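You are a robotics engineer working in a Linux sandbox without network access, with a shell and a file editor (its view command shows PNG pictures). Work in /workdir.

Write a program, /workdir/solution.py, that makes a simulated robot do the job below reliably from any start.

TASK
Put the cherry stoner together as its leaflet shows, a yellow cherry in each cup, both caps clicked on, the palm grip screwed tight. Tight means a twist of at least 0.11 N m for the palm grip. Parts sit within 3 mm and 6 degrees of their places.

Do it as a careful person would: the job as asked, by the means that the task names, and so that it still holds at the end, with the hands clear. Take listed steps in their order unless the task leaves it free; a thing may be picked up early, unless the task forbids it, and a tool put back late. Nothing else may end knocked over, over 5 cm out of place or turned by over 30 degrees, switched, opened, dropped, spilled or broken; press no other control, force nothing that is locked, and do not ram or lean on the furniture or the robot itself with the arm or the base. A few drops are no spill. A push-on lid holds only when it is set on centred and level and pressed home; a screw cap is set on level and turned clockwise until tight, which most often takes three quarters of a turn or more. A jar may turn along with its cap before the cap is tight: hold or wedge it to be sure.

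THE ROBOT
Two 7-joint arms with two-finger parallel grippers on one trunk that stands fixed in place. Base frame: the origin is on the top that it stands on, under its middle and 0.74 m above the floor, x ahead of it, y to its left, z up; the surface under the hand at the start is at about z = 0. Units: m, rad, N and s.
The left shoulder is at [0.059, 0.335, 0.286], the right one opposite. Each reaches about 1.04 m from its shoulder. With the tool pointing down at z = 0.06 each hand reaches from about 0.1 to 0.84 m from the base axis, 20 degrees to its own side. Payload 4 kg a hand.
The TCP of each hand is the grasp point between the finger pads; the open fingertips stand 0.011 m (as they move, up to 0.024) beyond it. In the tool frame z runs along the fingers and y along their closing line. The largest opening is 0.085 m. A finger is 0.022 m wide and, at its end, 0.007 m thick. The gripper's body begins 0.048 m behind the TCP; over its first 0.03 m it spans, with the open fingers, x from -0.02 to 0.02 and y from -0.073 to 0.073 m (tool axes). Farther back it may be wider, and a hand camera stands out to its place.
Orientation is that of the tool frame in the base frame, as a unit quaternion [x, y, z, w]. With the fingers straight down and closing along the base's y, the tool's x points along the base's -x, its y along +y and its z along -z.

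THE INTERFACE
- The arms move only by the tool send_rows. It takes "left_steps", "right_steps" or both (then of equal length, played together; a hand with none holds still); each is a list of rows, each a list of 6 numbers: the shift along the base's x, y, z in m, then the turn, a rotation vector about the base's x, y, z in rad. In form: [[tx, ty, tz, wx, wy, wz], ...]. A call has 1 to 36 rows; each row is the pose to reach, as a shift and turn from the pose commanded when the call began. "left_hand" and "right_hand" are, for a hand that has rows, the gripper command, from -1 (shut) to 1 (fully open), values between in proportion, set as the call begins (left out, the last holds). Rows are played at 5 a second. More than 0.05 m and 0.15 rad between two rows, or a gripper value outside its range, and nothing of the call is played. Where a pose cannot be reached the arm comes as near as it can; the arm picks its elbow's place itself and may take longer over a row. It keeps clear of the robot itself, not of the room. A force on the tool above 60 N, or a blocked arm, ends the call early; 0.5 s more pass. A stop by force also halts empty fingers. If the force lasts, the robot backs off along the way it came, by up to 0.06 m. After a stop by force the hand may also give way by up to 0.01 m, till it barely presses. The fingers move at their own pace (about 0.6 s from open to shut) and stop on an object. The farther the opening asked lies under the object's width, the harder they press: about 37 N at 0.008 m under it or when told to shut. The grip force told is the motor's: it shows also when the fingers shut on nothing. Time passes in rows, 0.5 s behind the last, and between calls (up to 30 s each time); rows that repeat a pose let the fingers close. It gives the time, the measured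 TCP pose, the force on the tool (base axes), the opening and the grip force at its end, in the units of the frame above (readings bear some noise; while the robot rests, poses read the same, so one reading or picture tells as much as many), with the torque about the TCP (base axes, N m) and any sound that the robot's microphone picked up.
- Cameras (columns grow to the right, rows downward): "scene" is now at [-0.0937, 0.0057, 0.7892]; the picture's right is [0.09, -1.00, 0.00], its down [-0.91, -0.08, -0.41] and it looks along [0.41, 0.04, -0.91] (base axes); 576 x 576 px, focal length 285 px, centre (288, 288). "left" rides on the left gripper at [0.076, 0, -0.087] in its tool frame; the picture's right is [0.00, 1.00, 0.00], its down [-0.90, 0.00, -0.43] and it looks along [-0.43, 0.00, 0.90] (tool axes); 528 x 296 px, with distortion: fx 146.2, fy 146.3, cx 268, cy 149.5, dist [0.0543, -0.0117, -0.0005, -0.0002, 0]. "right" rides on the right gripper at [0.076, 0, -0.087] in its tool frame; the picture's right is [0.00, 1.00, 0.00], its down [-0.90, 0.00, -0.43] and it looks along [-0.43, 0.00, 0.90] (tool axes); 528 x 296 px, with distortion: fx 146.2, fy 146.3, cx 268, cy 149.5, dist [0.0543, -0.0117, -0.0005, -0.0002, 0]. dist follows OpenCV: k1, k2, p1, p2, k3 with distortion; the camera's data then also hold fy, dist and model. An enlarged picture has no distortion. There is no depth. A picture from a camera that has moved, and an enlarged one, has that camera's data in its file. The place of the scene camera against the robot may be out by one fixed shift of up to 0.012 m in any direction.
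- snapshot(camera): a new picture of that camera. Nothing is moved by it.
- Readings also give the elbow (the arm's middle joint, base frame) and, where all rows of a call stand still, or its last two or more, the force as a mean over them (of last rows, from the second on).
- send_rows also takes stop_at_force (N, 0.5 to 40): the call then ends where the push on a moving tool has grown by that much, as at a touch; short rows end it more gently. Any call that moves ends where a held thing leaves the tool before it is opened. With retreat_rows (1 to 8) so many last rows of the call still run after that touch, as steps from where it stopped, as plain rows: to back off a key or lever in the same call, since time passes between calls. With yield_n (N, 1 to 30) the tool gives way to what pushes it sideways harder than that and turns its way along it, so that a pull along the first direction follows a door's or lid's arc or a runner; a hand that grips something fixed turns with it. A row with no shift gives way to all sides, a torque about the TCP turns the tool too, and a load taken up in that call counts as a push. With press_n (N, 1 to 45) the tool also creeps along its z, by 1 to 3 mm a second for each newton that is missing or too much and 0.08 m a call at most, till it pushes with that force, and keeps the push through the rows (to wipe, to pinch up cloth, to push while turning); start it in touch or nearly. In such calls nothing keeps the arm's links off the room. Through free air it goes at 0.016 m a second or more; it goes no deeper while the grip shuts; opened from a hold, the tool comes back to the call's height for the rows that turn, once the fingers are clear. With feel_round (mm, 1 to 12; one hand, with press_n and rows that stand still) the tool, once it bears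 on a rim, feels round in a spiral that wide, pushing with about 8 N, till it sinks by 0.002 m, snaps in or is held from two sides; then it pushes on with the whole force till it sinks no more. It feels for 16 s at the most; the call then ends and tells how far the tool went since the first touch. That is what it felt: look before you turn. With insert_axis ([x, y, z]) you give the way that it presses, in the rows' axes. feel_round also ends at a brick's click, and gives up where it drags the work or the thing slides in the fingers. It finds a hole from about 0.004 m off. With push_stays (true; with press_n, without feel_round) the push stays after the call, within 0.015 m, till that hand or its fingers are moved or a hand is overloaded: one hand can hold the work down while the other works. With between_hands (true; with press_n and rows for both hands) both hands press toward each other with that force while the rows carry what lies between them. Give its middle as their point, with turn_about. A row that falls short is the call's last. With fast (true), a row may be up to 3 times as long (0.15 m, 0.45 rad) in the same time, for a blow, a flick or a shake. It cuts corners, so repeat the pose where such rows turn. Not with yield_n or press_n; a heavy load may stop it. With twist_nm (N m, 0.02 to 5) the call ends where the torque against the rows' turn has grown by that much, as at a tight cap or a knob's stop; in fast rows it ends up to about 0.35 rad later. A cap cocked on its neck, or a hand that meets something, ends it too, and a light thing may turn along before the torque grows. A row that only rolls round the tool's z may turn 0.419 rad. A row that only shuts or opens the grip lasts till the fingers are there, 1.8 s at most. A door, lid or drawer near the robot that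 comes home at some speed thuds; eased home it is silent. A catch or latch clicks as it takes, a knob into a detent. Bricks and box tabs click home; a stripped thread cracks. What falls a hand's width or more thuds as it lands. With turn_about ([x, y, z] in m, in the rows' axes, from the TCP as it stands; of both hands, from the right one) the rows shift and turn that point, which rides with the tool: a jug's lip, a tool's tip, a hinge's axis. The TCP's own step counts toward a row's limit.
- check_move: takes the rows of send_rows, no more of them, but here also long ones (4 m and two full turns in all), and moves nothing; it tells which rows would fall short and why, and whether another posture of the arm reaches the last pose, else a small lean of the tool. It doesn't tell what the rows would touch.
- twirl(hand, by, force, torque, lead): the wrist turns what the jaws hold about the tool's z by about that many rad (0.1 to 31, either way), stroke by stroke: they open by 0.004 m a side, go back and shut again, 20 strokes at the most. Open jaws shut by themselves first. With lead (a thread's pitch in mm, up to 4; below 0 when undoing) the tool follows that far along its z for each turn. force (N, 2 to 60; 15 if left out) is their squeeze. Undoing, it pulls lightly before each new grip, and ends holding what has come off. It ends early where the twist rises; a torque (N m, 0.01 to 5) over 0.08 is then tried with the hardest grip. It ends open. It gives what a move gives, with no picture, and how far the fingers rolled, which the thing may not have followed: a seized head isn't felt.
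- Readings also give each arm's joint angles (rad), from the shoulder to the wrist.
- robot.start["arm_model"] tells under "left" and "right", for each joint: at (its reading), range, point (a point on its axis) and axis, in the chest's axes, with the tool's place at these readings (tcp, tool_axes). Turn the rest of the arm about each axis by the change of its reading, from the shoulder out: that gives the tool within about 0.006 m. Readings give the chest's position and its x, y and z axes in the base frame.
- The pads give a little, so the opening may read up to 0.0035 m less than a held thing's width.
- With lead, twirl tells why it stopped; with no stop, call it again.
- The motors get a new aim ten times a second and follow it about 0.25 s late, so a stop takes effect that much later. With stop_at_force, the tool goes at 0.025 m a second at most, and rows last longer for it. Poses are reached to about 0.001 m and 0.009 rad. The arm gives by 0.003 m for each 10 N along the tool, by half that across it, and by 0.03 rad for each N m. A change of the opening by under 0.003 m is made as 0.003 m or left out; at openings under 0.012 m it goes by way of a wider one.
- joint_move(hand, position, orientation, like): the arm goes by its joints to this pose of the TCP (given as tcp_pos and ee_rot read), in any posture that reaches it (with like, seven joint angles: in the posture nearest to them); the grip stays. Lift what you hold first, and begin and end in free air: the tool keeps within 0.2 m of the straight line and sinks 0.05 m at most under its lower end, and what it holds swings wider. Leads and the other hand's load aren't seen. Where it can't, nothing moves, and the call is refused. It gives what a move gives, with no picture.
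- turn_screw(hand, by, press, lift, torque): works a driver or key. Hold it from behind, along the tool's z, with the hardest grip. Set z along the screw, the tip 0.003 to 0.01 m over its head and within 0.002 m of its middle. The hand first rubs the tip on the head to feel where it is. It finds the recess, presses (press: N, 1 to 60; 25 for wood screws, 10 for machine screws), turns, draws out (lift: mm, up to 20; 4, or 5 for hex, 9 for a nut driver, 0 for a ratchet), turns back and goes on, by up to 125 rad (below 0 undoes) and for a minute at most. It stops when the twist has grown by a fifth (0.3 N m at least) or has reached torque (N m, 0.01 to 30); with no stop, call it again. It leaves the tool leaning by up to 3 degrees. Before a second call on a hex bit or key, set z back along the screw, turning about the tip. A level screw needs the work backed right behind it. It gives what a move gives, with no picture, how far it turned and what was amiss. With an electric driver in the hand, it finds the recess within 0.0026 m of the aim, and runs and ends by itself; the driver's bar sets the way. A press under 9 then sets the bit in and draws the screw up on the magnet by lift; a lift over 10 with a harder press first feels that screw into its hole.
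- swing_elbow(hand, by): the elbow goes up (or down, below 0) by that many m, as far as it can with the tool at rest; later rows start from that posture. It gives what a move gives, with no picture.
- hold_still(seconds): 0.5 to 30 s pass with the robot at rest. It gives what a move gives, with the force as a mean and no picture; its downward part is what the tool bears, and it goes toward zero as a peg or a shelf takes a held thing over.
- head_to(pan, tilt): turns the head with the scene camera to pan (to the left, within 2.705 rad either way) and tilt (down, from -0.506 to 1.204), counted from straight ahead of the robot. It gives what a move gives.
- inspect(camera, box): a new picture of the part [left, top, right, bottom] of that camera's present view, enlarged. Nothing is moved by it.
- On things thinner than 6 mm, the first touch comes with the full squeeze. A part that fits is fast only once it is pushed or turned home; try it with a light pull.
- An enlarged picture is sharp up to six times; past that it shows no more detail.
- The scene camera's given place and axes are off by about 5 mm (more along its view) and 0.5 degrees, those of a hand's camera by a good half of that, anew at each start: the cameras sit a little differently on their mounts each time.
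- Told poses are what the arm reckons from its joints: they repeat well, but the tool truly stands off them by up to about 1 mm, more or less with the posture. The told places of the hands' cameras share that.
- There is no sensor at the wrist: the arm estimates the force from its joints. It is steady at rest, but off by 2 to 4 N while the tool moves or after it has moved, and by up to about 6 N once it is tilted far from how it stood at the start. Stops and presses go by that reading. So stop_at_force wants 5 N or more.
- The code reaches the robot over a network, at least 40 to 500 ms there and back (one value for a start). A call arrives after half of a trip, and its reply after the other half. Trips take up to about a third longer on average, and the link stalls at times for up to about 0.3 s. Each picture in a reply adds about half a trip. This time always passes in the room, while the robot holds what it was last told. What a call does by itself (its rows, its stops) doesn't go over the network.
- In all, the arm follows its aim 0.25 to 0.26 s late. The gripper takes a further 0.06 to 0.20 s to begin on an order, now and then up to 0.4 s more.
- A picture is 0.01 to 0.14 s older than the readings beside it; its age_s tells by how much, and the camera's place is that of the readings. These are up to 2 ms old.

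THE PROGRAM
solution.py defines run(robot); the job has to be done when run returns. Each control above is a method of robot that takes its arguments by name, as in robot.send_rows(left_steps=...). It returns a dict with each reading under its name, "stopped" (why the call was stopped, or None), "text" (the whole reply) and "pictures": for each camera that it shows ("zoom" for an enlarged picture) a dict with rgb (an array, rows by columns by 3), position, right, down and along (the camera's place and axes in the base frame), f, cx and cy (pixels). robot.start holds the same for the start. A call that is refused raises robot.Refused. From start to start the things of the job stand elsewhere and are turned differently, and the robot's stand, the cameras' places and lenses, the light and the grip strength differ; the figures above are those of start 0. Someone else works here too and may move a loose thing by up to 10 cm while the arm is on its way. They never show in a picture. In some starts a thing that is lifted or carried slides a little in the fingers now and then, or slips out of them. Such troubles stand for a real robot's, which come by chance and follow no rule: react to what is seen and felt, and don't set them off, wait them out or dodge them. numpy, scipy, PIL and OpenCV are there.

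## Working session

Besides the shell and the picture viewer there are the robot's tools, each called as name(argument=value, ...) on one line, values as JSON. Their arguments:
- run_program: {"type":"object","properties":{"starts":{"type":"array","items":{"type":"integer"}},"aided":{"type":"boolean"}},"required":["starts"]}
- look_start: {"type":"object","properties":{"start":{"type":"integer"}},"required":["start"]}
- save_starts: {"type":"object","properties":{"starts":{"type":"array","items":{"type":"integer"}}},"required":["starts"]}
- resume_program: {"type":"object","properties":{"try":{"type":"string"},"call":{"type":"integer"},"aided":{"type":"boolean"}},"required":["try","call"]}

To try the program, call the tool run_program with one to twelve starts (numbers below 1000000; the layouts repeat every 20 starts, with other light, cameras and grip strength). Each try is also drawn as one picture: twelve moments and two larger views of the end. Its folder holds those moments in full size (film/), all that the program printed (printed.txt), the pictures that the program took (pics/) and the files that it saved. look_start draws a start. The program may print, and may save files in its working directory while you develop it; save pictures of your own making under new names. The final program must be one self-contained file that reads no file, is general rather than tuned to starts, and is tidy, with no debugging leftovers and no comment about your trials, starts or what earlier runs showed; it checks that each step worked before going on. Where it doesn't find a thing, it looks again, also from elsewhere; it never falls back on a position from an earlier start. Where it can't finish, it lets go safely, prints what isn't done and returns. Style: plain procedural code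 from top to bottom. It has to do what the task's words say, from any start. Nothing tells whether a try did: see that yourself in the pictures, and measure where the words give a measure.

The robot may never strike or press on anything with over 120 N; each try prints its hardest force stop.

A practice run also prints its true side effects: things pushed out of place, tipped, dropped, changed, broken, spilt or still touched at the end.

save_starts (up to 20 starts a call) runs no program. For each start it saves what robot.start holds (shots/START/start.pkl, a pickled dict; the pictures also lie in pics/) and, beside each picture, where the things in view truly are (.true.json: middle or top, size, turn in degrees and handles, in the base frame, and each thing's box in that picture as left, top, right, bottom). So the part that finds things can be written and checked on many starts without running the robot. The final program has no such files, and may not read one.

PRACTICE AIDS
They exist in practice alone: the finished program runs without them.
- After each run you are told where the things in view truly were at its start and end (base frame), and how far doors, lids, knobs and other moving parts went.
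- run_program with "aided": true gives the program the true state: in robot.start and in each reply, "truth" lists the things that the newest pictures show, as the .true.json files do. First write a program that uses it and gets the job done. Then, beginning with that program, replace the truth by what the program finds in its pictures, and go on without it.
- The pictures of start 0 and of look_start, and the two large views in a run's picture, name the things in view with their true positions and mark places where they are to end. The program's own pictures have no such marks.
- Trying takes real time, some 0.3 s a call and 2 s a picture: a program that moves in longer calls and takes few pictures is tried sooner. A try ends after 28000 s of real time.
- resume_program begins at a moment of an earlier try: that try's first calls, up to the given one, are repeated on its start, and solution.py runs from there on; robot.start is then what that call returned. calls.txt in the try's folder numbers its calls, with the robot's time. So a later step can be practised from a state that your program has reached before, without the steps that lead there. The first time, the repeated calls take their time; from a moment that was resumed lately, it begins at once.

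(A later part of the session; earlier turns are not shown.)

```bash
cd /workdir && cat src/50_planning.py
```

```text
# ---------------------------------------------------------------- planning

HOVER = 0.07
ROOMY = 0.02


def skin(pieces, spacing):
    """Points spread over the surfaces of convex pieces."""
    points = []
    for piece in pieces:
        for corners in piece[ConvexHull(piece).simplices]:
            count = int(np.linalg.norm(corners - np.roll(corners, 1, 0), axis=1).max() / spacing) + 1
            i, j = np.tril_indices(count + 1)
            points.append(np.column_stack([count - i, i - j, j]) / count @ corners)
    points = np.vstack(points)
    return points[np.unique((points / (0.7 * spacing)).round(), axis=0, return_index=True)[1]]


SKINS = {kind: skin(pieces, 0.014 if kind == "leaflet" else 0.005) for kind, pieces in SOLIDS.items()}
ROBOT_SKIN = skin(TRUNK + [rod(66, (0, 700)) + [*shoulder_place(hand), 0] for hand in HANDS], 0.014)
NO_POINTS = np.zeros((0, 3))


def obstacles(but=None):
    """Points on everything that stands on the table, but for one thing."""
    points = [apply(thing.pose, SKINS[thing.kind]) for thing in S.things if thing is not but]
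    points += [np.column_stack([S.clutter, np.full(len(S.clutter), height)]) for height in (0.02, 0.06, 0.1, 0.13)]
    return np.vstack(points + [ROBOT_SKIN])


def gripper_skin(pose, gap):
    return apply(pose, skin(gripper_blocks(gap), 0.008))


def clearance(pieces, poses, points, floor=-1.0, enough=ROOMY):
    """The least gap between the points and pieces that move through the poses, up to what is enough.

    The search ends as soon as the gap falls below the floor.
    """
    boxes = boxes_round(pieces)
    centre, half = boxes_round([np.vstack(pieces)])
    least = enough
    for pose in poses:
        local = (points - pose[:3, 3]) @ pose[:3, :3]
        for axis in (2, 0, 1):
            local = local[np.abs(local[:, axis] - centre[0, axis]) < half[0, axis] + least]
        if len(local):
            least = min(least, least_gap(boxes, local))
        if least < floor:
            break
    return least


def within(points, places, reach):
    """The points that lie over the patch of table round these places."""
    low, high = np.min(places, axis=0)[:2] - reach, np.max(places, axis=0)[:2] + reach
    return points[((points[:, :2] > low) & (points[:, :2] < high)).all(1)]


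def lowest(pieces, pose):
    return apply(pose, np.vstack(pieces))[:, 2].min()


def backed_off(pose, by):
    return pose @ shift(z=-by)


def raised(pose, by):
    return shift(z=by) @ pose


def awkwardness(hand, poses):
    """Strain on the joints, with a price on working close by the shoulder or far across."""
    poses = np.asarray(poses)
    wrists = poses[..., :2, 3] - WRIST_TO_TCP * poses[..., :2, 2]
    return (strain(hand, poses) + ramp(np.linalg.norm(wrists - shoulder_place(hand), axis=-1), 0.33, 0.15)
            + 0.6 * ramp(SIDE[hand] * wrists[..., 1], 0.1, -0.5))


def route(hand, start, goal, gap, points, load=None):
    """The stops of the lowest roomy way that goes straight up, across and straight down; None without one.

    The load is the kind of thing in the hand and its pose in the tool frame.
    """
    points = points[points[:, 2] > 0.07 - ROOMY]
    bodies = [(gripper_blocks(gap), np.eye(4))] + ([(SOLIDS[load[0]], load[1])] if load else [])
    best, best_gap = None, 0.0005
    for detour, height in itertools.product((0, 1, 2), np.arange(0.1, 0.37, 0.015)):
        stops = [raised(pose, max(0, height - pose[2, 3])) for pose in (start, goal)]
        if detour:
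            via = stops[detour - 1].copy()
            via[:3, 3] = (stops[0][:3, 3] + stops[1][:3, 3]) / 2 + [0.04, 0, 0]
            stops.insert(1, via)
        poses = trace(hand, stops)
        poses = [pose for pair in zip(stops[:1] + poses, poses) for pose in glide(hand, *pair, fine=3)] + stops[:1]
        if (min(lowest(pieces, pose @ hold) for pieces, hold in bodies for pose in poses) < 0.07
                or any(np.isinf(strain(hand, stop)) for stop in stops if stop[2, 3] < height + 0.001)):
            continue
        least = min(clearance(pieces, [pose @ hold for pose in poses], points, best_gap) for pieces, hold in bodies)
        if least > best_gap:
            best, best_gap = stops, least + 0.001
        if best_gap > ROOMY:
            break
    return best


def ways_to_hold(seen):
    """Grasps of a resting thing, cheapest first, each with the tool's pose in the frame that it rests in."""
    width, height, beyond = np.array(seen.pinch[:3]) / 1000
    flips = (0, np.pi) if seen.turns == 2 else (0,)
    openings = ((0, 0.018, 0), (0.4, 0.009, 0), (1.2, 0.009, 0.0028), (1.2, 0.009, -0.0028))
    ways = []
    for along, lean, flip in itertools.product(seen.pinch[3], (0, 12, -12, 24, -24, 35, -35, 45, -45), flips):
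        pose = tool_pose([along / 1000, 0, height], flip, np.radians(lean)) @ shift(z=beyond - tip_depth(width))
        pose = raised(pose, max(0, 0.002 - lowest(gripper_blocks(width), pose)))
        hold = inverse(pose) @ seen.rest
        if seen.kind == "cherry":
            hold = shift(*apply(hold, [0, 0, height])) @ turn(y=np.pi) @ shift(z=-height)
        cost = abs(lean) / 40 + abs(abs(along) - abs(seen.pinch[3][0])) / (30 if seen.turns else 6)
        ways += [SimpleNamespace(cost=cost + price, pose=pose @ shift(y=aside), hold=hold, width=width,
                                 gap=width + spare, lean=lean, style=(along, lean, flip))
                 for price, spare, aside in openings]
    return sorted(ways, key=lambda way: way.cost)


def spins(seen):
    """The turns about the vertical that leave a resting thing as it is."""
    return np.array([turn(z=yaw) for yaw in np.linspace(0, 2 * np.pi, (24, 2, 1)[seen.turns], endpoint=False)])


def cheapest_pose(hand, poses, prices, gap, points, limit):
    """Of tool poses for taking or leaving a thing, the best one and its cost, if that is below the limit.

    What lies under the fingertips only has to be missed; for all else, a narrow gap has its price.
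    """
    costs = prices + awkwardness(hand, np.array([poses, backed_off(poses, HOVER)])).max(0)
    costs[poses[:, 2, 2] > -0.55] = np.inf
    for pose in S.shunned[hand]:
        costs += 1.5 * (np.abs(poses - pose) < [0.4, 0.4, 0.4, 0.02]).all((1, 2))
    pieces, best = gripper_blocks(gap), None
    for index in np.argsort(costs):
        if costs[index] >= limit:
            break
        pose = poses[index]
        near = within(points, [pose[:3, 3], apply(pose, [0, 0, -0.4])], 0.13)
        under = near[:, 2] < lowest(pieces, pose) - 0.001
        least = clearance(pieces, [backed_off(pose, by) for by in (0, 0.02, 0.045, HOVER)], near[~under], 0.0, 0.009)
        cost = costs[index] + ((0.009 - least) / 0.0045)**2
        if least > 0 and cost < limit:
            best, limit = pose, cost
    return best, limit


def best_plan(things, targets, prices=0.0, hands=HANDS, straight=False, beside=NO_POINTS):
    """The cheapest way to take one of these things and leave it at one of the target poses, or None.

    A straight grasp does not lean; the points beside are in the way only while the thing is taken.
    """
    best, limit = None, 8.0
    for thing, hand in sorted(itertools.product(things, hands),
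                              key=lambda pair: awkwardness(pair[1], tool_pose(middle(pair[0]), SIDE[pair[1]] * 2.0))):
        points = obstacles(but=thing)
        around = np.vstack([points, beside])
        resting = thing.pose @ inverse(thing.seen.rest) @ spins(thing.seen)
        placings = {}
        for way in ways_to_hold(thing.seen):
            cost = way.cost + 0.1 * (hand != S.busy_hand)
            if cost >= limit or straight and way.lean:
                continue
            pick, cost = cheapest_pose(hand, resting @ way.pose, cost, way.gap, around, limit)
            if pick is None:
                continue
            if way.style not in placings:
                places = np.array(targets) @ inverse(way.hold)
                placings[way.style] = cheapest_pose(hand, places, prices + 0.15 * (1 - places[:, 0, 0]),
                                                    way.width + 0.009, points, limit)
            place, price = placings[way.style]
            if place is not None and cost + price < limit:
                limit = cost + price - 0.05
                best = SimpleNamespace(thing=thing, hand=hand, way=way, cost=cost + price, place=place,
                                       grasp=inverse(thing.pose) @ pick, offer=None)
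        if limit < 0.7:
            break
    return best


def plan_handover(bar, targets):
    """A plan for one hand to take over a lying bar upright, with the other hand's plan to offer it."""
    plans = []
    for giver in HANDS:
        slant = turn(z=np.pi * (giver == "right")) @ turn(x=np.pi / 4) @ shift(z=-0.036)
        meetings = np.array([shift(*place) @ slant
                             for place in itertools.product((0.3, 0.34, 0.38), (-0.04, 0, 0.04), (0.24, 0.28, 0.32))])
        prices = np.min([awkwardness(OTHER[giver], backed_off(meetings @ tool_pose([0, 0, 0.05], yaw), HOVER))
                         for yaw in (0, np.pi)], axis=0)
        offer = best_plan([bar], meetings, prices, [giver], straight=True)
        if offer:
            offered = resting_as(UPRIGHT["bar"], offer.place @ offer.way.hold)
            plan = best_plan([offered], targets, 0.0, [OTHER[giver]], True, gripper_skin(offer.place, offer.way.gap))
            if plan:
                plan.thing, plan.offer, plan.cost = bar, offer, plan.cost + offer.cost
                plans.append(plan)
    return min(plans, key=lambda plan: plan.cost, default=None)


def plan_mounting(parts, step):
    """The best plan to bring one of these parts to a step's seat, or None."""
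    targets = S.base.pose @ step.seat @ spins(UPRIGHT[step.kind])
    if step.kind == "bar" and not parts[0].seen.upright:
        return plan_handover(parts[0], targets)
    return best_plan(parts, targets, straight=step.kind == "palm grip")


def free_spots(thing):
    """Poses with room around them in which a thing can rest as it did, each with a price, best first."""
    if thing.seen is UPRIGHT["bar"]:
        return [(0.0, raised(holder.pose, 0.01)) for holder in S.things if "bar holder" in holder.kind]
    area = grid([0.12, S.base.pose[1, 3] - 0.38], np.array([0.62, S.base.pose[1, 3] + 0.38]), 0.004)
    cells = ((obstacles(but=thing)[:, :2] - area.low) / area.step).round().astype(int)
    free = np.ones(area.shape, bool)
    free[tuple(cells[((cells >= 0) & (cells < area.shape)).all(1)].T)] = False
    room = ndimage.distance_transform_edt(np.pad(free, 1))[1:-1, 1:-1] * area.step
    outline = apply(thing.seen.rest, SKINS[thing.kind])[::7]
    turns = [turn(z=yaw) for yaw in np.arange(max(1, 12 * thing.seen.turns)) * np.pi / 12]
    spots = []
    for cell, spin in itertools.product(np.argwhere(room[::4, ::4] > 0.02) * 4, turns):
        place = area.low + area.step * cell
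        spare = ndimage.map_coordinates(room, (apply(spin, outline)[:, :2] / area.step + cell).T, order=0).min()
        if spare > 0.012:
            nearest = min(np.linalg.norm(place - shoulder_place(hand)) for hand in HANDS)
            price = (2 * ramp(spare, 0.045, 0.012) + np.linalg.norm(place - thing.pose[:2, 3])
                     + 20 * max(0, 0.3 - nearest) + 5 * max(0, 0.22 - place[0]))
            spots.append((price, shift(*place) @ spin @ thing.seen.rest))
    return sorted(spots, key=lambda spot: spot[0])[:400]


def with_spins(seen, spots):
    """The poses and prices of spots, in all the turns that make no difference to the thing."""
    poses = np.vstack([pose @ inverse(seen.rest) @ spins(seen) @ seen.rest for _, pose in spots])
    return poses, np.repeat([price for price, _ in spots], len(spins(seen)))
```

```bash
cd /workdir && cat src/60_looking.py src/80_job.py
```

```text
# ---------------------------------------------------------------- looking the table over

# Places of view for the left hand, mirrored for the right: x, y from the base, z, yaw and lean in degrees.
VIEWPOINTS = [(0.46, 0.36, 0.31, 0, 15), (0.42, 0.25, 0.24, 90, 0), (0.41, 0.17, 0.24, 180, 0),
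              (0.42, 0.2, 0.31, 235, -12)]
MORE_VIEWPOINTS = [(0.33, 0.14, 0.24, 200, -10), (0.38, 0.36, 0.26, 170, -15), (0.44, 0.2, 0.3, 40, 10),
                   (0.42, 0.15, 0.3, -30, 10)]


def home(hand):
    return tool_pose([0.445, SIDE[hand] * 0.6, 0.33], SIDE[hand] * 2.0)


def move_both(goals):
    play({hand: trace(hand, [S.aim[hand], goals(hand)]) + [goals(hand)] for hand in HANDS}, gap=0.085)


def clear_the_view():
    if S.busy_hand:
        with suppress(Setback):
            go_home(S.busy_hand)
    move_both(lambda hand: raised(S.aim[hand], max(0, 0.32 - S.aim[hand][2, 3])))
    move_both(home)
    for hand in HANDS:
        if distance(tool(hand), home(hand)) > 0.01 or np.abs(joints(hand) - postures(hand, home(hand)))[3:].max() > 0.6:
            jump(hand, home(hand))
    S.busy_hand = None


def scene_view():
    tile = block((-190, 190), (-190, 190), (0,))
    return [picture for x, y in itertools.product((0.17, 0.52), (-0.48, -0.16, 0.16, 0.48))
            for picture in photograph("scene", tile + [x, y, 0])]


def hand_views(viewpoints, centre):
    views = []
    for x, y, z, yaw, lean in viewpoints:
        move_both(lambda hand: tool_pose([x, centre + SIDE[hand] * y, z], SIDE[hand] * np.radians(yaw), np.radians(lean)))
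        views += [[enlarge(hand, [u, v, u + 212, v + 119]) for u in (64, 260) for v in (0, 100)] for hand in HANDS]
    return views


def find_base(pictures, area, mounted):
    """The base, where it was or else wherever it is now; a setback without it."""
    if mounted:
        with suppress(Setback):
            confirm(S.base, without(pictures, mounted))
            return
    bases = search("base", 1, pictures, area, [])
    if not bases:
        raise Setback("the base cannot be found")
    S.base = bases[0]
    yaw = S.base_yaw + (yaw_of(S.base.pose) - S.base_yaw + np.pi / 2) % np.pi - np.pi / 2
    S.base.pose, S.base_yaw = flat_pose(*S.base.pose[:2, 3], 0, yaw), yaw


def take_stock(pictures, area, mounted):
    """Finds everything on the table, and checks the mounted parts that no long part covers."""
    S.clutter = np.zeros((0, 2))
    find_base(pictures, area, mounted)
    for thing in mounted:
        thing.pose = S.base.pose @ thing.step.seat
    S.things = [S.base]
    for thing in mounted:
        above = [other for other in mounted if other.pose[2, 3] > thing.pose[2, 3]]
        if thing.kind in FASTENED or any(other.seen.turns for other in above) or in_place(thing, without(pictures, above)):
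            S.things.append(thing)
    for kind in ("tray", "plate", "leaflet", "bar", "cherry holder", "spring holder", "bar holder",
                 "palm grip", "cap", "cherry", "spring"):
        if kind == "cherry holder":
            S.clutter = find_clutter(pictures, area, S.things)
        bars = [bar for bar in loose("bar") if bar.seen.upright]
        if kind == "bar holder" and bars:
            S.things.append(SimpleNamespace(kind="hidden bar holder", step=None,
                                            pose=flat_pose(*bars[0].pose[:2, 3], 0, yaw_of(bars[0].pose))))
        elif shortfall(kind):
            S.things += search(kind, shortfall(kind), pictures, area, S.things)
    for step in open_steps():
        thing = resting_as(UPRIGHT[step.kind], S.base.pose @ step.seat)
        if shortfall(step.kind) and step.kind == S.last_kind and in_place(thing, pictures):
            count_as_mounted(thing, step)


def count_as_mounted(thing, step):
    thing.seen, thing.pose, thing.step = UPRIGHT[thing.kind], S.base.pose @ step.seat, step
    thing.fast = thing.fast or thing.kind not in FASTENED
    if not any(other is thing for other in S.things):
        S.things.append(thing)


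def open_steps():
    return [step for step in STEPS if not any(thing.step is step for thing in S.things)]


def shortfall(kind):
    return PARTS.get(kind, 1) - sum(thing.kind == kind for thing in S.things)


def loose(*kinds):
    return [thing for thing in S.things if thing.kind in (kinds or PARTS) and not thing.step]


def survey():
    """Looks the whole table over with all cameras, and from more places while a part is missing."""
    mounted = [thing for thing in S.things if thing.step]
    clear_the_view()
    views = [scene_view()]
    S.clutter = np.zeros((0, 2))
    bases = search("base", 1, views[0], grid([0.1, -0.45], np.array([0.65, 0.45]), 0.002), [])
    centre = np.clip(bases[0].pose[1, 3], -0.2, 0.2) if bases else 0.0
    for viewpoints in (VIEWPOINTS, MORE_VIEWPOINTS):
        views += hand_views(viewpoints, centre)
        clear_the_view()
        if not S.calibrated:
            calibrate(views, grid([0.03, centre - 0.55], np.array([0.66, centre + 0.55]), 0.001))
            S.calibrated = True
        take_stock(sum(views, []), grid([-0.04, centre - 0.6], np.array([0.76, centre + 0.56]), 0.002), mounted)
        if not any(shortfall(kind) for kind in PARTS):
            break


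def close_ups(kind, pose, cameras):
    """Pictures of the place where a thing should be; two from a hand's camera if the thing is long."""
    corners = np.vstack(SOLIDS[kind])
    (x0, y0, z0), (x1, y1, z1) = 1000 * corners.min(0) - 12, 1000 * corners.max(0) + 12
    pictures = []
    for camera in cameras:
        for span in ((x0, 10), (-10, x1)) if x1 > 90 and camera != "scene" else ((x0, x1),):
            pictures += photograph(camera, apply(pose, block(span, (y0, y1), (z0, z1))))
    return pictures


def confirm(thing, pictures, spread=(0.003, 0.003, 0, 0, 0, 0.03)):
    """Refines where a thing is; a setback if it is not there any more."""
    frame = thing.pose @ inverse(thing.seen.rest)
    frame[:3, 3] = middle(thing)
    pose, match = fit(thing.seen, thing.pose, pictures, frame, spread * np.r_[[1] * 5, thing.seen.turns > 0])
    if match < 0.3 or distance(pose, thing.pose) > 0.007:
        raise Setback(f"the {thing.kind} is not where it was")
    thing.pose = pose


def sight_base(camera):
    """The base's pose as a camera sees it from where it is; a setback if the base is not in its place."""
    base = copy.copy(S.base)
    covering = [thing for thing in S.things if thing.step] + [load.thing for load in S.load.values() if load]
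    confirm(base, without(close_ups("base", base.pose, [camera]), covering), (0.0015, 0.0015, 0, 0, 0, 0.03))
    return base.pose


def displacement(kind, first, second):
    """How far apart two poses of a thing are, at its farthest corner."""
    corners = SOLIDS[kind][0]
    return np.linalg.norm(apply(first, corners) - apply(second, corners), axis=1).max()


def in_place(thing, pictures):
    """Whether the pictures show a part in the seat where it is thought to be."""
    pose, match = fit(thing.seen, thing.pose, pictures, thing.pose, [0.002] * 3 + [0, 0.02 * (thing.seen.turns > 0), 0])
    return match > 0.3 and displacement(thing.kind, pose, thing.pose) < 0.004


# ---------------------------------------------------------------- the job

def in_the_way(kind, pose, part):
    """The loose things that a long part would meet on its way up from a pose."""
    if not UPRIGHT[kind].turns:
        return []
    path = [raised(pose, height) for height in (0.004, 0.012, 0.02, 0.03, 0.045)]
    return [thing for thing in loose() if thing is not part
            and clearance(SOLIDS[kind], path, apply(thing.pose, SKINS[thing.kind])) < 0.0005]


def set_aside(things, step):
    """Moves one of these things to a free spot; tells whether there was one that could be moved.

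    The part for the step only goes to a spot from which it can be mounted.
    """
    for thing in things:
        spots = free_spots(thing)
        if thing.kind == step.kind:
            spots = (spot for spot in spots[::7] if plan_mounting([resting_as(thing.seen, spot[1])], step))
        spots = list(itertools.islice(spots, 8 if thing.kind == step.kind else 60))
        plan = spots and best_plan([thing], *with_spins(thing.seen, spots))
        if plan:
            take(plan)
            set_down(plan.hand, plan.place)
            confirm(thing, close_ups(thing.kind, thing.pose, [plan.hand]))
            return True
    return False


def work_on(step):
    """Mounts a part, or else moves one thing that hinders that."""
    parts = loose(step.kind)
    if not parts:
        raise Setback(f"no {step.kind} can be found")
    seat = S.base.pose @ step.seat
    if set_aside(in_the_way(step.kind, parts[0].pose, parts[0]) + in_the_way(step.kind, seat, parts[0]), step):
        return
    plan = plan_mounting(parts, step)
    if plan:
        mount(plan, step)
        return
    neighbours = [thing for thing in loose() if thing is not parts[0] and distance(thing.pose, parts[0].pose) < 0.08]
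    if not set_aside(parts + neighbours, step):
        raise Setback(f"the {step.kind} cannot be reached")


def not_fast():
    return [thing for thing in S.things if thing.step and not thing.fast]


def put_away(hand):
    """Sets the held thing down on a free spot or, failing that, on whatever is under it."""
    load = S.load[hand]
    spots = free_spots(load.thing)[:60]
    if spots:
        poses, prices = with_spins(load.thing.seen, spots)
        place, _ = cheapest_pose(hand, poses @ inverse(load.hold), prices, load.width + 0.009,
                                 obstacles(but=load.thing), 8.0)
        with suppress(Setback):
            if place is not None:
                set_down(hand, place)
    if has_something(hand):
        creep(hand, raised(S.aim[hand], -lowest(SOLIDS[load.thing.kind], S.aim[hand] @ load.hold)))


def free_hands():
    """After a setback: sets down what a hand still holds, and backs both hands off."""
    for hand in HANDS:
        if has_something(hand):
            put_away(hand)
        if S.load[hand]:
            with suppress(Setback):
                let_go(hand)
        elif tool(hand)[2, 3] < 0.2:
            creep(hand, backed_off(S.aim[hand], 0.05))


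def begin(robot):
    S.robot, S.reading, S.lens = robot, robot.start, robot.start["pictures"]
    S.mount = {camera: np.eye(4) for camera in S.lens}
    S.wood = {camera: np.array([4.9, 0.27, 0.55]) for camera in S.lens}
    S.aim, S.aim_count, S.load = {}, {}, dict.fromkeys(HANDS)
    S.shunned = {hand: [] for hand in HANDS}
    S.things, S.base_yaw, S.calibrated = [], np.pi / 2, False
    S.busy_hand = S.last_try = S.last_kind = None
    for hand in HANDS:
        forget_aim(hand)


def run(robot):
    begin(robot)
    for _ in range(10):
        try:
            S.last_try = None
            survey()
            for _ in range(40):
                if not_fast():
                    fasten(not_fast()[0])
                elif open_steps():
                    work_on(open_steps()[0])
            break
        except Setback as setback:
            print(f"Setback: {setback}.")
            if S.last_try:
                S.shunned[S.last_try[0]].append(S.last_try[1])
            free_hands()
    clear_the_view()
    undone = [thing.kind for thing in not_fast()] + [step.kind for step in open_steps()]
    if undone:
        print("Not done:", ", ".join(undone))
```

```bash
cd /workdir && cat src/70_handling.py; cat dev/hooks.py
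```

```text
# ---------------------------------------------------------------- handling

TOUCH = 8.0
TIGHT = 0.3

# Where a part is tried when it does not go in: mm along it and across it, and degrees of turn.
NUDGES = [(0, 0, 0), (2, 0, 0), (-2, 0, 0), (0, 2, 0), (0, -2, 0), (0, 0, 0.8), (0, 0, -0.8),
          (2, 2, 0), (-2, -2, 0), (2, -2, 0), (-2, 2, 0)]


def creep(hand, *stops, force=TOUCH):
    """Moves slowly and stops at a touch; tells whether the hand arrived."""
    return move(hand, *stops, stop_at_force=force)


def feel(hand, goal):
    """Moves very slowly and stops at a light touch."""
    count = int(distance(S.aim[hand], goal) / 0.0015) + 1
    play({hand: glide(hand, S.aim[hand], goal, fine=count)}, stop_at_force=6.0)


def heard(sound):
    return sound in str(S.reading.get("heard"))


def travel(hand, goal, gap):
    """Brings a hand over the table to a pose; the other hand makes way first, unless it holds something."""
    other, load = OTHER[hand], S.load[hand]
    if S.busy_hand == other and not S.load[other]:
        go_home(other)
    S.busy_hand = hand
    points = obstacles(but=load and load.thing)
    if S.load[other]:
        points = np.vstack([points, gripper_skin(tool(other), opening(other))])
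    stops = route(hand, S.aim[hand], goal, gap, points, load and (load.thing.kind, load.hold))
    if stops is None:
        raise Setback("there is no clear way for the hand")
    poses = trace(hand, [S.aim[hand], stops[0]]) + stops[:1] * 2 + trace(hand, stops) + stops[-1:]
    arrived = play({hand: poses}, gap=None if load else gap)
    if not arrived and not S.reading["stopped"]:
        arrived = jump(hand, stops[-1])
    if arrived and distance(goal, stops[-1]) > 0.001:
        arrived = creep(hand, goal)
    if load:
        check_grip(hand)
    if not arrived:
        raise Setback("the hand did not get through")


def go_home(hand):
    travel(hand, home(hand), 0.085)
    S.busy_hand = None


def squeezed_gap(kind, width):
    """The opening asked for when gripping; a cherry is only squeezed a little."""
    return width - 0.005 if kind == "cherry" else 0.0


def has_something(hand):
    load = S.load[hand]
    return load is not None and opening(hand) > squeezed_gap(load.thing.kind, load.width) + 0.0008


def check_grip(hand):
    load = S.load[hand]
    if not has_something(hand) or abs(opening(hand) - load.width + 0.0015) > 0.004:
        raise Setback(f"the {load.thing.kind} is not properly in the fingers")


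def reach_for(plan, spread=(0.003, 0.003, 0, 0, 0, 0.03)):
    """Brings the open fingers round a thing, making sure on the way that it is still there."""
    hand, thing = plan.hand, plan.thing
    S.last_try = hand, thing.pose @ plan.grasp
    travel(hand, backed_off(thing.pose @ plan.grasp, HOVER), plan.way.gap)
    confirm(thing, close_ups(thing.kind, thing.pose, [hand]), spread)
    pick = thing.pose @ plan.grasp
    if not creep(hand, backed_off(pick, HOVER - 0.01), pick):
        raise Setback(f"the fingers met something on their way to the {thing.kind}")
    confirm(copy.copy(thing), close_ups(thing.kind, thing.pose, [hand]), spread)


def grip(plan):
    """Shuts the fingers, which centre the thing between them; they open again if they have missed it."""
    hand, thing, way = plan.hand, plan.thing, plan.way
    miss = (inverse(tool(hand)) @ thing.pose @ plan.grasp)[:3, 3] * [1, 0, 1]
    set_gap(hand, squeezed_gap(thing.kind, way.width))
    S.load[hand] = SimpleNamespace(thing=thing, hold=shift(*miss) @ way.hold, width=way.width)
    try:
        check_grip(hand)
    except Setback:
        let_go(hand)
        raise


def take(plan):
    reach_for(plan)
    grip(plan)
    pick = S.aim[plan.hand]
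    arrived = creep(plan.hand, raised(pick, 0.025), raised(backed_off(pick, HOVER - 0.025), 0.025), force=15)
    check_grip(plan.hand)
    if not arrived:
        raise Setback(f"the {plan.thing.kind} did not come up")


def take_over(plan):
    """One hand offers a lying part in the air, and the other one takes it upright."""
    giver, thing = plan.offer.hand, plan.thing
    take(plan.offer)
    travel(giver, plan.offer.place, plan.offer.way.width)
    look_at_load(giver)
    offered = copy.copy(plan)
    offered.thing = resting_as(UPRIGHT[thing.kind], thing.pose)
    reach_for(offered, (0.003, 0.003, 0.0015, 0, 0.005, 0.03))
    grip(offered)
    S.load[plan.hand].thing, thing.seen = thing, offered.thing.seen
    let_go(giver)
    go_home(giver)


def look_at_load(hand):
    """Measures how the thing sits in the fingers; tells whether it has slid or swung in them."""
    check_grip(hand)
    load = S.load[hand]
    kind, frame = load.thing.kind, tool(hand) @ shift(z=0.015)
    load.thing.pose = expected = tool(hand) @ load.hold
    if kind == "cherry":
        return False
    seen = UPRIGHT[kind] if expected[2, 2] > 0.9 else load.thing.seen
    spread = [0.002, 0.0005, 0.004, 0, 0.01 if kind in FASTENED else 0.05, 0]
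    pose, match = fit(seen, expected, close_ups(kind, expected, [hand, "scene"]), frame, spread,
                      (0.008, 0.006, 0.004, 0.003, 0.002, 0.002))
    if match < 0.25:
        raise Setback(f"the {kind} cannot be made out in the fingers")
    slide = inverse(frame) @ pose @ inverse(expected) @ frame
    slide[1, 3] = 0
    pose = frame @ slide @ inverse(frame) @ expected
    if displacement(kind, pose, expected) < 0.0035:
        return False
    load.thing.pose, load.hold = pose, inverse(tool(hand)) @ pose
    return True


def let_go(hand):
    load = S.load[hand]
    set_gap(hand, max(opening(hand), load.width + 0.009))
    S.load[hand] = None
    if not creep(hand, backed_off(S.aim[hand], HOVER)):
        raise Setback(f"the fingers did not come free of the {load.thing.kind}")


def set_down(hand, place):
    """Leaves the held thing on the table, with the tool at this pose."""
    load = S.load[hand]
    S.last_try = hand, place
    travel(hand, raised(place, HOVER), load.width)
    if creep(hand, raised(place, 0.009)):
        feel(hand, place)
    load.thing.pose = place @ load.hold
    let_go(hand)


def insert(hand, step, spin, base):
    """Brings the held part down into its seat, spun about the vertical as given."""
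    load = S.load[hand]
    seat = base @ step.seat @ spin
    clear = step.entry + 0.009

    def above(height):
        return raised(seat, height) @ inverse(load.hold)

    def height():
        return (tool(hand) @ load.hold)[2, 3] - seat[2, 3]

    S.last_try = hand, above(0)
    travel(hand, above(max(step.entry + 0.025, 0.16 - seat[2, 3] if step.kind == "tray" else 0.05)), load.width)
    look_at_load(hand)
    if UPRIGHT[step.kind].turns:
        sight_base("scene")
    else:
        base = sight_base(hand)
    for x, y, yaw in NUDGES:
        seat = base @ step.seat @ spin @ flat_pose(x / 1000, y / 1000, 0, np.radians(yaw))
        if not creep(hand, above(clear + 0.004), above(clear)):
            raise Setback(f"the {step.kind} met something above its seat")
        if look_at_load(hand):
            creep(hand, above(clear))
        feel(hand, above(max(step.entry - 0.01, step.rest)))
        if height() < step.entry - 0.0025 and not (step.entry > 0.02 and look_at_load(hand)):
            if height() > step.rest + 0.001:
                creep(hand, above(step.rest), force=step.force)
            if height() < max(step.rest, 0) + 0.008:
                return
        creep(hand, raised(S.aim[hand], clear + 0.004 - height()), force=15)
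        look_at_load(hand)
    raise Setback(f"the {step.kind} does not go into its seat")


def screw_down(hand, thing):
    """Turns the palm grip until the twist rises, and once more to be sure; tells whether it is tight."""
    for _ in range(6):
        reply = command("twirl", hand=hand, by=16, torque=TIGHT, lead=1.0)
        forget_aim(hand)
        S.rolled += reply["fingers rolled"]
        if reply["stopped"] and reply["fingers rolled"] < 0.3:
            return S.rolled > 15
    return False


def mount(plan, step):
    """Takes a part and puts it in its seat; the hand sights the base first if the part would hide it."""
    hand, thing = plan.hand, plan.thing
    spin = turn(z=yaw_of(inverse(S.base.pose) @ plan.place @ plan.way.hold))
    base, S.last_kind, S.rolled = S.base.pose, step.kind, 0.0
    if UPRIGHT[step.kind].turns:
        S.last_try = hand, plan.place
        travel(hand, raised(plan.place, 0.16 - step.seat[2, 3]), plan.way.gap)
        base = sight_base(hand)
    take_over(plan) if plan.offer else take(plan)
    insert(hand, step, spin, base)
    thing.fast = screw_down(hand, thing) if step.kind == "palm grip" else step.kind == "cap" and heard("snap")
    thing.seen, thing.pose = UPRIGHT[thing.kind], S.base.pose @ step.seat
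    let_go(hand)
    if not thing.fast and not in_place(thing, close_ups(thing.kind, thing.pose, [hand, "scene"])):
        raise Setback(f"the {thing.kind} is not in its seat")
    count_as_mounted(thing, step)


def fasten(thing):
    """Screws the palm grip further, or pushes on a cap with the shut fingertips until it snaps or stands firm."""
    plan = best_plan([thing], thing.pose @ spins(thing.seen), straight=True)
    if not plan:
        raise Setback(f"the {thing.kind} cannot be reached")
    hand = plan.hand
    if thing.kind == "palm grip":
        reach_for(plan)
        grip(plan)
        thing.fast = screw_down(hand, thing)
        let_go(hand)
    else:
        pose = thing.pose @ plan.grasp
        pose[:3, 3] = apply(thing.pose, [0, 0, 0.02 + tip_depth(0)])
        S.last_try = hand, pose
        travel(hand, raised(pose, 0.05), 0.0)
        sight_base(hand)
        stopped = not creep(hand, raised(pose, -0.009), force=25)
        thing.fast = heard("snap") or stopped and abs(tool(hand)[2, 3] - pose[2, 3] + 0.002) < 0.002
        creep(hand, raised(pose, 0.05))
    if not thing.fast:
        raise Setback(f"the {thing.kind} is not fast")




# ================================================================ dev hooks
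import builtins, pickle, time, traceback, functools, os
np.set_printoptions(precision=4, suppress=True, linewidth=200)
LOG = open('log.txt', 'w')
D = SimpleNamespace(n=0, pics=0, last=None, aided=False)
def log(*a):
    builtins.print('[%d %.0f]' % (D.n, S.reading.get('clock', 0)), *a, file=LOG, flush=True)
def mm(p): return np.round(np.asarray(p) * 1000, 1).tolist()
def six(M): return mm(M[:3, 3]) + np.round(np.degrees(Rotation.from_matrix(M[:3, :3]).as_rotvec()), 1).tolist()
def swivel(hand):
    m = np.array([1, SIDE[hand], 1]); T = tool(hand)
    span = (T[:3, 3] - WRIST_TO_TCP * T[:3, 2]) * m - SHOULDER; a = unit(span); o = unit(np.cross(UP, a))
    e = np.array(S.reading[hand + '_elbow']) * m - SHOULDER
    return np.arctan2(e @ o, e @ np.cross(a, o))
def print(*a):
    log('PRINT', *a); builtins.print(*a)
NAMES = {'stone tray': 'tray', 'cup plate': 'plate', 'yellow cherry': 'cherry', 'return spring': 'spring', 'punch bar': 'bar', 'post cap': 'cap', 'palm grip': 'palm grip', 'stoner base': 'base'}
def truth(kind, pose, cams=('scene',)):
    if not (D.aided and TRUTH_SHOTS): return ''
    c = apply(pose, boxes_round([np.vstack(SOLIDS[kind])])[0][0])
    for cam in cams:
        L = [t for t in _command('snapshot', camera=cam).get('truth', []) if NAMES.get(t['name']) == kind]; D.n += 1
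        if L:
            t = min(L, key=lambda t: np.linalg.norm(c - t['centre']))
            if np.linalg.norm(c - t['centre']) < 0.05:
                return 'TRUE-belief %s tilt %s dyaw %.1f' % (mm(np.array(t['centre']) - c), t['tilt'], (t['yaw'] - np.degrees(yaw_of(pose)) + 90) % 180 - 90)
    return 'no truth'
_command = command
def command(name, **k):
    r = _command(name, **k); D.n += 1
    if name == 'inspect': D.pics += 1
    elif name == 'send_rows':
        for h in HANDS:
            if h + '_steps' in k:
                extra = {q: v for q, v in k.items() if not q.endswith('_steps') and not q.startswith(OTHER[h])}
                odd = {q: v for q, v in r.items() if not q.startswith(('left_', 'right_', 'chest', 'head', 'left joints', 'right joints')) and q not in ('text', 'truth', 'pictures', 'clock') and v}
                odd = {q[:40]: (v[:12] + '..' + v[v.find(':'):][:32] if q == 'stopped' else str(v)[:80]) for q, v in odd.items()}
                log('   rows', h, len(k[h + '_steps']), ' '.join('%s=%s' % (q.replace('stop_at_force', 'stop').replace(h + '_', ''), round(v, 2) if isinstance(v, float) else v) for q, v in extra.items()), '->', mm(tool(h)[:3, 3]), 'gap %.1f' % (1000 * opening(h)), 'F', np.round(r[h + '_contact_force'], 1).tolist(), ('sw %.2f' % swivel(h)) if not -0.1 < swivel(h) < 0.7 else '', odd or '')
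    elif name != 'snapshot':
        log('   ', name, {q: v for q, v in k.items() if not q.endswith('_steps')}, {q: v for q, v in r.items() if not q.startswith(('left_', 'right_', 'chest', 'head', 'left joints', 'right joints')) and q not in ('text', 'truth', 'pictures', 'clock') and v})
    return r
_fit = fit
def fit(seen, pose, pictures, *a, **k):
    out = _fit(seen, pose, pictures, *a, **k); D.last = (seen.kind, pose, out[0], out[1], len(pictures), pictures, seen); return out
def fit_text():
    kind, a, b, match, n, pictures, seen = D.last; c = SOLIDS[kind][0].mean(0)
    if KEEP:
        pickle.dump(dict(kind=kind, seen=SIGHTS.index(seen), before=a, after=b, match=match, mount=S.mount, tools={h: tool(h) for h in HANDS},
                         pictures=[dict(camera=p.camera, rgb=cv2.imencode('.png', p.rgb)[1], told=p.told, f=p.f, centre=p.centre, clear=np.packbits(p.clear), wood=p.wood) for p in pictures]), open('fit%04d.pkl' % D.n, 'wb'))
    return '%s match %.2f moved %s turned %s (%d pics to #%d)' % (kind, match, mm(apply(b, c) - apply(a, c)), np.round(np.degrees(rotation_between(a, b)), 1).tolist(), n, D.pics)
def wrap(name, before=None, after=None):
    inner = globals().get(name)
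    if inner is None: return
    def outer(*a, **k):
        if before: before(*a, **k)
        t = time.process_time()
        try:
            out = inner(*a, **k)
        except Setback as e:
            if after and D.last and name in FITTERS: log(' ', name, 'FAILED', fit_text())
            raise
        D.dt = time.process_time() - t
        if after: after(out, *a, **k)
        return out
    globals()[name] = outer
FITTERS = ('confirm', 'look_at_load', 'in_place')
def clear_last(*a, **k): D.last = None
wrap('confirm', clear_last, lambda out, thing, *a, **k: log('  confirm', fit_text()))
wrap('in_place', clear_last, lambda out, thing, *a, **k: log('  in_place', out, fit_text()))
wrap('look_at_load', clear_last, lambda out, hand, *a, **k: log('  load', 'SLID' if out else '', fit_text() if D.last else 'cherry match', truth(S.load[hand].thing.kind, S.load[hand].thing.pose, (hand, 'scene'))))
wrap('calibrate', None, lambda out, *a: log('calibrate', out, '%.1fs' % D.dt))
wrap('take_stock', None, lambda out, *a: log('stock missing', [k for k in PARTS if shortfall(k)], 'mounted', sum(bool(t.step) for t in S.things), '%.1fs' % D.dt, 'clutter', len(S.clutter), [(t.kind, [int(v) for v in mm(t.pose[:3, 3])], round(float(getattr(t, 'merit', 0)), 2)) for t in S.things if not t.step]))
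wrap('take', lambda p: log(' plan', p.thing.kind, p.hand, 'cost %.2f' % p.cost, p.way.style, 'gap', mm(p.way.gap), 'from', mm(p.thing.pose[:3, 3]), 'to', mm(p.place[:3, 3])))
wrap('take_over', lambda p: log(' HANDOVER', p.hand, 'cost %.2f' % p.cost, p.way.style))
wrap('fasten', lambda t: (save_state(), log('FASTEN', t.kind)))
wrap('feel', lambda h, g: log('  feel to', mm(g[:3, 3])))
if 0: wrap('best_plan', None, lambda p, things, *a, **k: log(' plan', things[0].kind, '%.1fs' % D.dt, p and (p.hand, 'cost %.2f' % p.cost, p.way.style, 'gap', mm(p.way.gap), 'from', mm(p.thing.pose[:3, 3]), 'to', mm(p.target[:3, 3]))))
def save_state(*a):
    st = {k: v for k, v in vars(S).items() if k not in ('robot', 'reading', 'lens')}
    st['lens'] = {c: {q: (np.zeros(np.shape(v), np.uint8) if q == 'rgb' else v) for q, v in L.items()} for c, L in S.lens.items()}
    st['lens'] = {c: dict(L, rgb=np.broadcast_to(0, L['rgb'].shape).shape) for c, L in st['lens'].items()}
    pickle.dump((st, STEPS, SIGHTS), open('state%04d.pkl' % D.n, 'wb'))
wrap('work_on', lambda step: (save_state(), log('WORK', step.kind, mm(step.seat[:3, 3]))))
class Stop(BaseException): pass
def _stop(*a, **k):
    D.setbacks = getattr(D, 'setbacks', 0) + 1
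    if D.setbacks >= STOP: raise Stop()
wrap('free_hands', _stop)
_run = run
def run(robot):
    D.aided = 'truth' in robot.start
    global begin, survey
    if RESUME:
        st, steps, sights = pickle.load(open(RESUME, 'rb')); D.n = int(RESUME[-8:-4])
        for L in st['lens'].values(): L['rgb'] = np.zeros(L['rgb'], np.uint8)
        ident = lambda L, x: [k for k, y in enumerate(L) if y is x][0]
        for t in st['things']:
            if t.step: t.step = STEPS[ident(steps, t.step)]
            if hasattr(t, 'seen'): t.seen = SIGHTS[ident(sights, t.seen)]
        real_survey = survey
        def begin(robot):
            vars(S).update(st); S.robot, S.reading = robot, robot.start
        def survey(*a, **k):
            global survey
            survey = real_survey
            return []
    try:
        (globals().get('experiment') or _run)(robot)
    except Stop: log('STOP')
    except Exception:
        log(traceback.format_exc()); builtins.print('CRASH', traceback.format_exc()[-600:])
    if D.aided or 1:
        try: log('FINAL', [(NAMES[t['name']], t['centre'], t['tilt']) for t in _command('snapshot', camera='scene').get('truth', []) if t['name'] in NAMES])
        except Exception: pass
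    log('END cpu %.0f' % time.process_time(), 'pics', D.pics)
```

```bash
cd /workdir && cat dev/v.py dev/fv.py dev/off.py dev/stat.py; cat build.sh; ls runs | tail -20; ls runs/019_start44 | head -30
```

```text
import sys
__name__='x'
exec(open('/workdir/dev/fv.py').read())
items=[]
for a in sys.argv[1:]:
    r,n=a.split(':'); d=loadfit('%s/fit%04d.pkl'%(glob.glob('runs/'+r+'*')[0],int(n)))
    items+=[('%s %s %.2f'%(a,d['kind'],d['match']),cv2.resize(im,(528,int(528*im.shape[0]/im.shape[1]))) if im.shape[0]<im.shape[1] else cv2.resize(im,(296,296))) for im in draw(d)]
sheet(items,cols=3)
# view fit records: python3 dev/fv.py run n [n...]
exec(open('/workdir/dev/off.py').read())
def loadfit(path):
    d=pickle.load(open(path,'rb')); S.mount=d['mount']; pics=[]
    for q in d['pictures']:
        rgb=cv2.imdecode(q['rgb'],cv2.IMREAD_COLOR)
        p=SimpleNamespace(camera=q['camera'],rgb=rgb,told=q['told'],f=q['f'],centre=q['centre'],wood=q['wood'],look=None)
        p.clear=np.unpackbits(q['clear'])[:rgb.shape[0]*rgb.shape[1]].reshape(rgb.shape[:2])>0
        red, green, blue = cv2.split(np.log(cv2.GaussianBlur(p.rgb.astype(np.float32), (0, 0), 0.8) + 12))
        p.tints=(np.dstack([green, red - green, green - blue])-p.wood).astype(np.float32); pics.append(p)
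    d['pictures']=pics; return d
def draw(d,scale=1):
    out=[]; seen=SIGHTS[d['seen']]
    for p in d['pictures']:
        im=p.rgb.copy(); im[~p.clear]=im[~p.clear]*0.6+np.array([0,0,60])
        im=cv2.resize(im,None,fx=scale,fy=scale,interpolation=cv2.INTER_CUBIC)
        wire(p,[apply(d['after'],f) for f in seen.faces+seen.holes],(0,255,0),scale,im); out.append(im)
    return out
if __name__=='__main__':
    run=glob.glob('runs/'+sys.argv[1]+'*')[0]; items=[]
    for n in sys.argv[2:]:
        d=loadfit('%s/fit%04d.pkl'%(run,int(n)))
        items+=[('%s %s %.2f'%(n,d['kind'],d['match']),cv2.resize(im,(528,int(528*im.shape[0]/im.shape[1]))) if im.shape[0]<im.shape[1] else cv2.resize(im,(296,296))) for im in draw(d)]
    sheet(items,cols=3)
import glob,re,pickle,json,sys,time,os
os.chdir('/workdir')
exec(compile(''.join(open(f).read() for f in sorted(glob.glob('src/*.py'))),'all.py','exec'))
open('/tmp/all.py','w').write(''.join(open(f).read() for f in sorted(glob.glob('src/*.py'))))
np.set_printoptions(precision=4, suppress=True, linewidth=200)
TRUTH={int(k):v for k,v in json.load(open('dev/truth.json')).items()}
SURVEYS={int(re.search(r'start(\d+)',f).group(1)):f for f in glob.glob('runs/01[01]_start*/survey.pkl')}
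def load(s): return pickle.load(open(SURVEYS[s],'rb'))
def mm(p): return np.round(np.asarray(p) * 1000, 1).tolist()
from PIL import Image, ImageDraw
def sheet(items,out='/tmp/a.png',cols=3,scale=1.0):
    ims=[]
    for n,a in items:
        a=np.asarray(a)
        if a.dtype!=np.uint8: a=np.clip(a*255,0,255).astype(np.uint8)
        i=Image.fromarray(a).convert('RGB'); i=i.resize((int(i.width*scale),int(i.height*scale)),Image.LANCZOS)
        ImageDraw.Draw(i).text((3,3),str(n),fill=(255,0,255)); ims.append(i)
    w=max(i.width for i in ims); h=max(i.height for i in ims)
    M=Image.new('RGB',(w*cols,h*((len(ims)+cols-1)//cols)))
    for k,i in enumerate(ims): M.paste(i,((k%cols)*w,(k//cols)*h))
    M.save(out)
def elbow_for(hand,pose,sw=0.2):
    m=np.array([1,SIDE[hand],1]); span=(pose[:3,3]-WRIST_TO_TCP*pose[:3,2])*m-SHOULDER; L=np.linalg.norm(span); a=span/L
    o=unit(np.cross(UP,a)); h=np.cos(sw)*np.cross(a,o)+np.sin(sw)*o; c=(UPPER_ARM**2+L*L-FOREARM**2)/(2*UPPER_ARM*L)
    return (SHOULDER+UPPER_ARM*(c*a+np.sqrt(1-c*c)*h))*m
def survey(s,cal=True):
    d=load(s); S.mount={c:np.eye(4) for c in ('scene','left','right')}; S.wood={c:np.array([4.9,.27,.55]) for c in S.mount}
    if cal: S.mount=pickle.load(open(f'/workdir/dev/mounts/mount{s}.pkl','rb'))
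    for v in d['views']:
        for p in v:
            pieces=list(TRUNK)
            for h,(T,g) in p.grippers.items():
                e=elbow_for(h,T); pieces+=[limb(SHOULDER*[1,SIDE[h],1],e,0.075),limb(e,apply(T,[0,0,-WRIST_TO_TCP]),0.06)]+[apply(T,b) for b in gripper_blocks(g)]
            develop(p,pieces)
    return d['views']
def six(M): return np.r_[M[:3,3],Rotation.from_matrix(M[:3,:3]).as_rotvec()]*1000
def wire(p,pieces,col=(0,255,0),scale=1,img=None):
    im=cv2.resize(p.rgb,None,fx=scale,fy=scale,interpolation=cv2.INTER_CUBIC) if img is None else img
    for q in pieces:
        if apply(inverse(camera_pose(p)),q)[:,2].min()<0.005: continue
        uv=(project(p,q)+0.5)*scale-0.5
        cv2.polylines(im,[cv2.convexHull((uv*16).round().astype(np.int32))],True,col,1,cv2.LINE_AA,4)
    return im
def cropat(p,im,pts,scale,m=10):
    uv=project(p,pts)*scale; lo=np.maximum(uv.min(0).astype(int)-m,0); hi=np.minimum(uv.max(0).astype(int)+m,im.shape[1::-1])
    return im[lo[1]:hi[1],lo[0]:hi[0]] if (hi-lo).min()>30 and np.prod(hi-lo)>0.6*np.prod(np.ptp(uv,axis=0)) else None
def tpose(t): return flat_pose(*t['centre'][:2],t['centre'][2]-t['size'][2]/2,np.radians(t['yaw']))
import re,sys,glob,collections,numpy as np
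for f in sorted(glob.glob('/workdir/runs/'+sys.argv[1]+'*/log.txt')):
    out=[];cur=None
    for l in open(f):
        m=re.match(r'\[(\d+) (\d+)\] +(.*)',l)
        if not m: continue
        t=m.group(3)
        if t.startswith('WORK'): cur=[t[5:t.index('[')-1][:4],m.group(1),'']; out.append(cur)
        elif cur is None: continue
        elif t.startswith('plan'): cur[2]+='L' if ' left ' in t else 'R'
        elif 'SLID' in t: cur[2]+='~'
        elif t.startswith('PRINT'): cur[2]+='!'
        elif t.startswith('rows'):
            if 'held thing' in t: cur[2]+='X'
            elif 'stopped' in t: cur[2]+='s'
            if 'snap' in t: cur[2]+='*'
            if 'thud' in t: cur[2]+='T'
            if 'out of reach' in t: cur[2]+='o'
        elif t.startswith('twirl'): cur[2]+='w'
        elif t.startswith('joint_move'): cur[2]+='j'
    print(f.split('/')[-2],' '.join('%s%s:%s'%(a[:2],b if set(c)-set('LRw*') else '',c) for a,b,c in out))
#!/bin/sh
# usage: build.sh final | build.sh dev [TRUTH=0/1] [KEEP=0/1] [RESUME=path] [EXTRA=file]
cd /workdir
cat src/*.py > solution.py
if [ "$1" != final ]; then
  shift; TRUTH=0; KEEP=1; RESUME=; EXTRA=; STOP=1
  for a in "$@"; do eval "$a"; done
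  printf '\nTRUTH_SHOTS = %s; KEEP = %s; RESUME = "%s"; STOP = %s\n' $TRUTH $KEEP "$RESUME" $STOP >> solution.py
  cat dev/hooks.py >> solution.py
  [ -n "$EXTRA" ] && cat $EXTRA >> solution.py
fi
python3 -m py_compile solution.py && wc -l solution.py
014_start7
015_start7
016_start7
017_start40
017_start41
017_start42
017_start43
017_start45
017_start48
017_start50
017_start51
018_start40
019_start41
019_start42
019_start43
019_start44
019_start45
019_start50
019_start56
019_start58
calls.txt
film
film.png
fit0051.pkl
fit0055.pkl
fit0108.pkl
fit0112.pkl
fit0115.pkl
fit0121.pkl
fit0123.pkl
fit0127.pkl
fit0134.pkl
fit0138.pkl
fit0142.pkl
fit0145.pkl
fit0151.pkl
fit0153.pkl
fit0157.pkl
fit0162.pkl
fit0169.pkl
fit0172.pkl
fit0174.pkl
fit0181.pkl
fit0188.pkl
fit0191.pkl
fit0193.pkl
fit0200.pkl
fit0208.pkl
fit0211.pkl
fit0213.pkl
```

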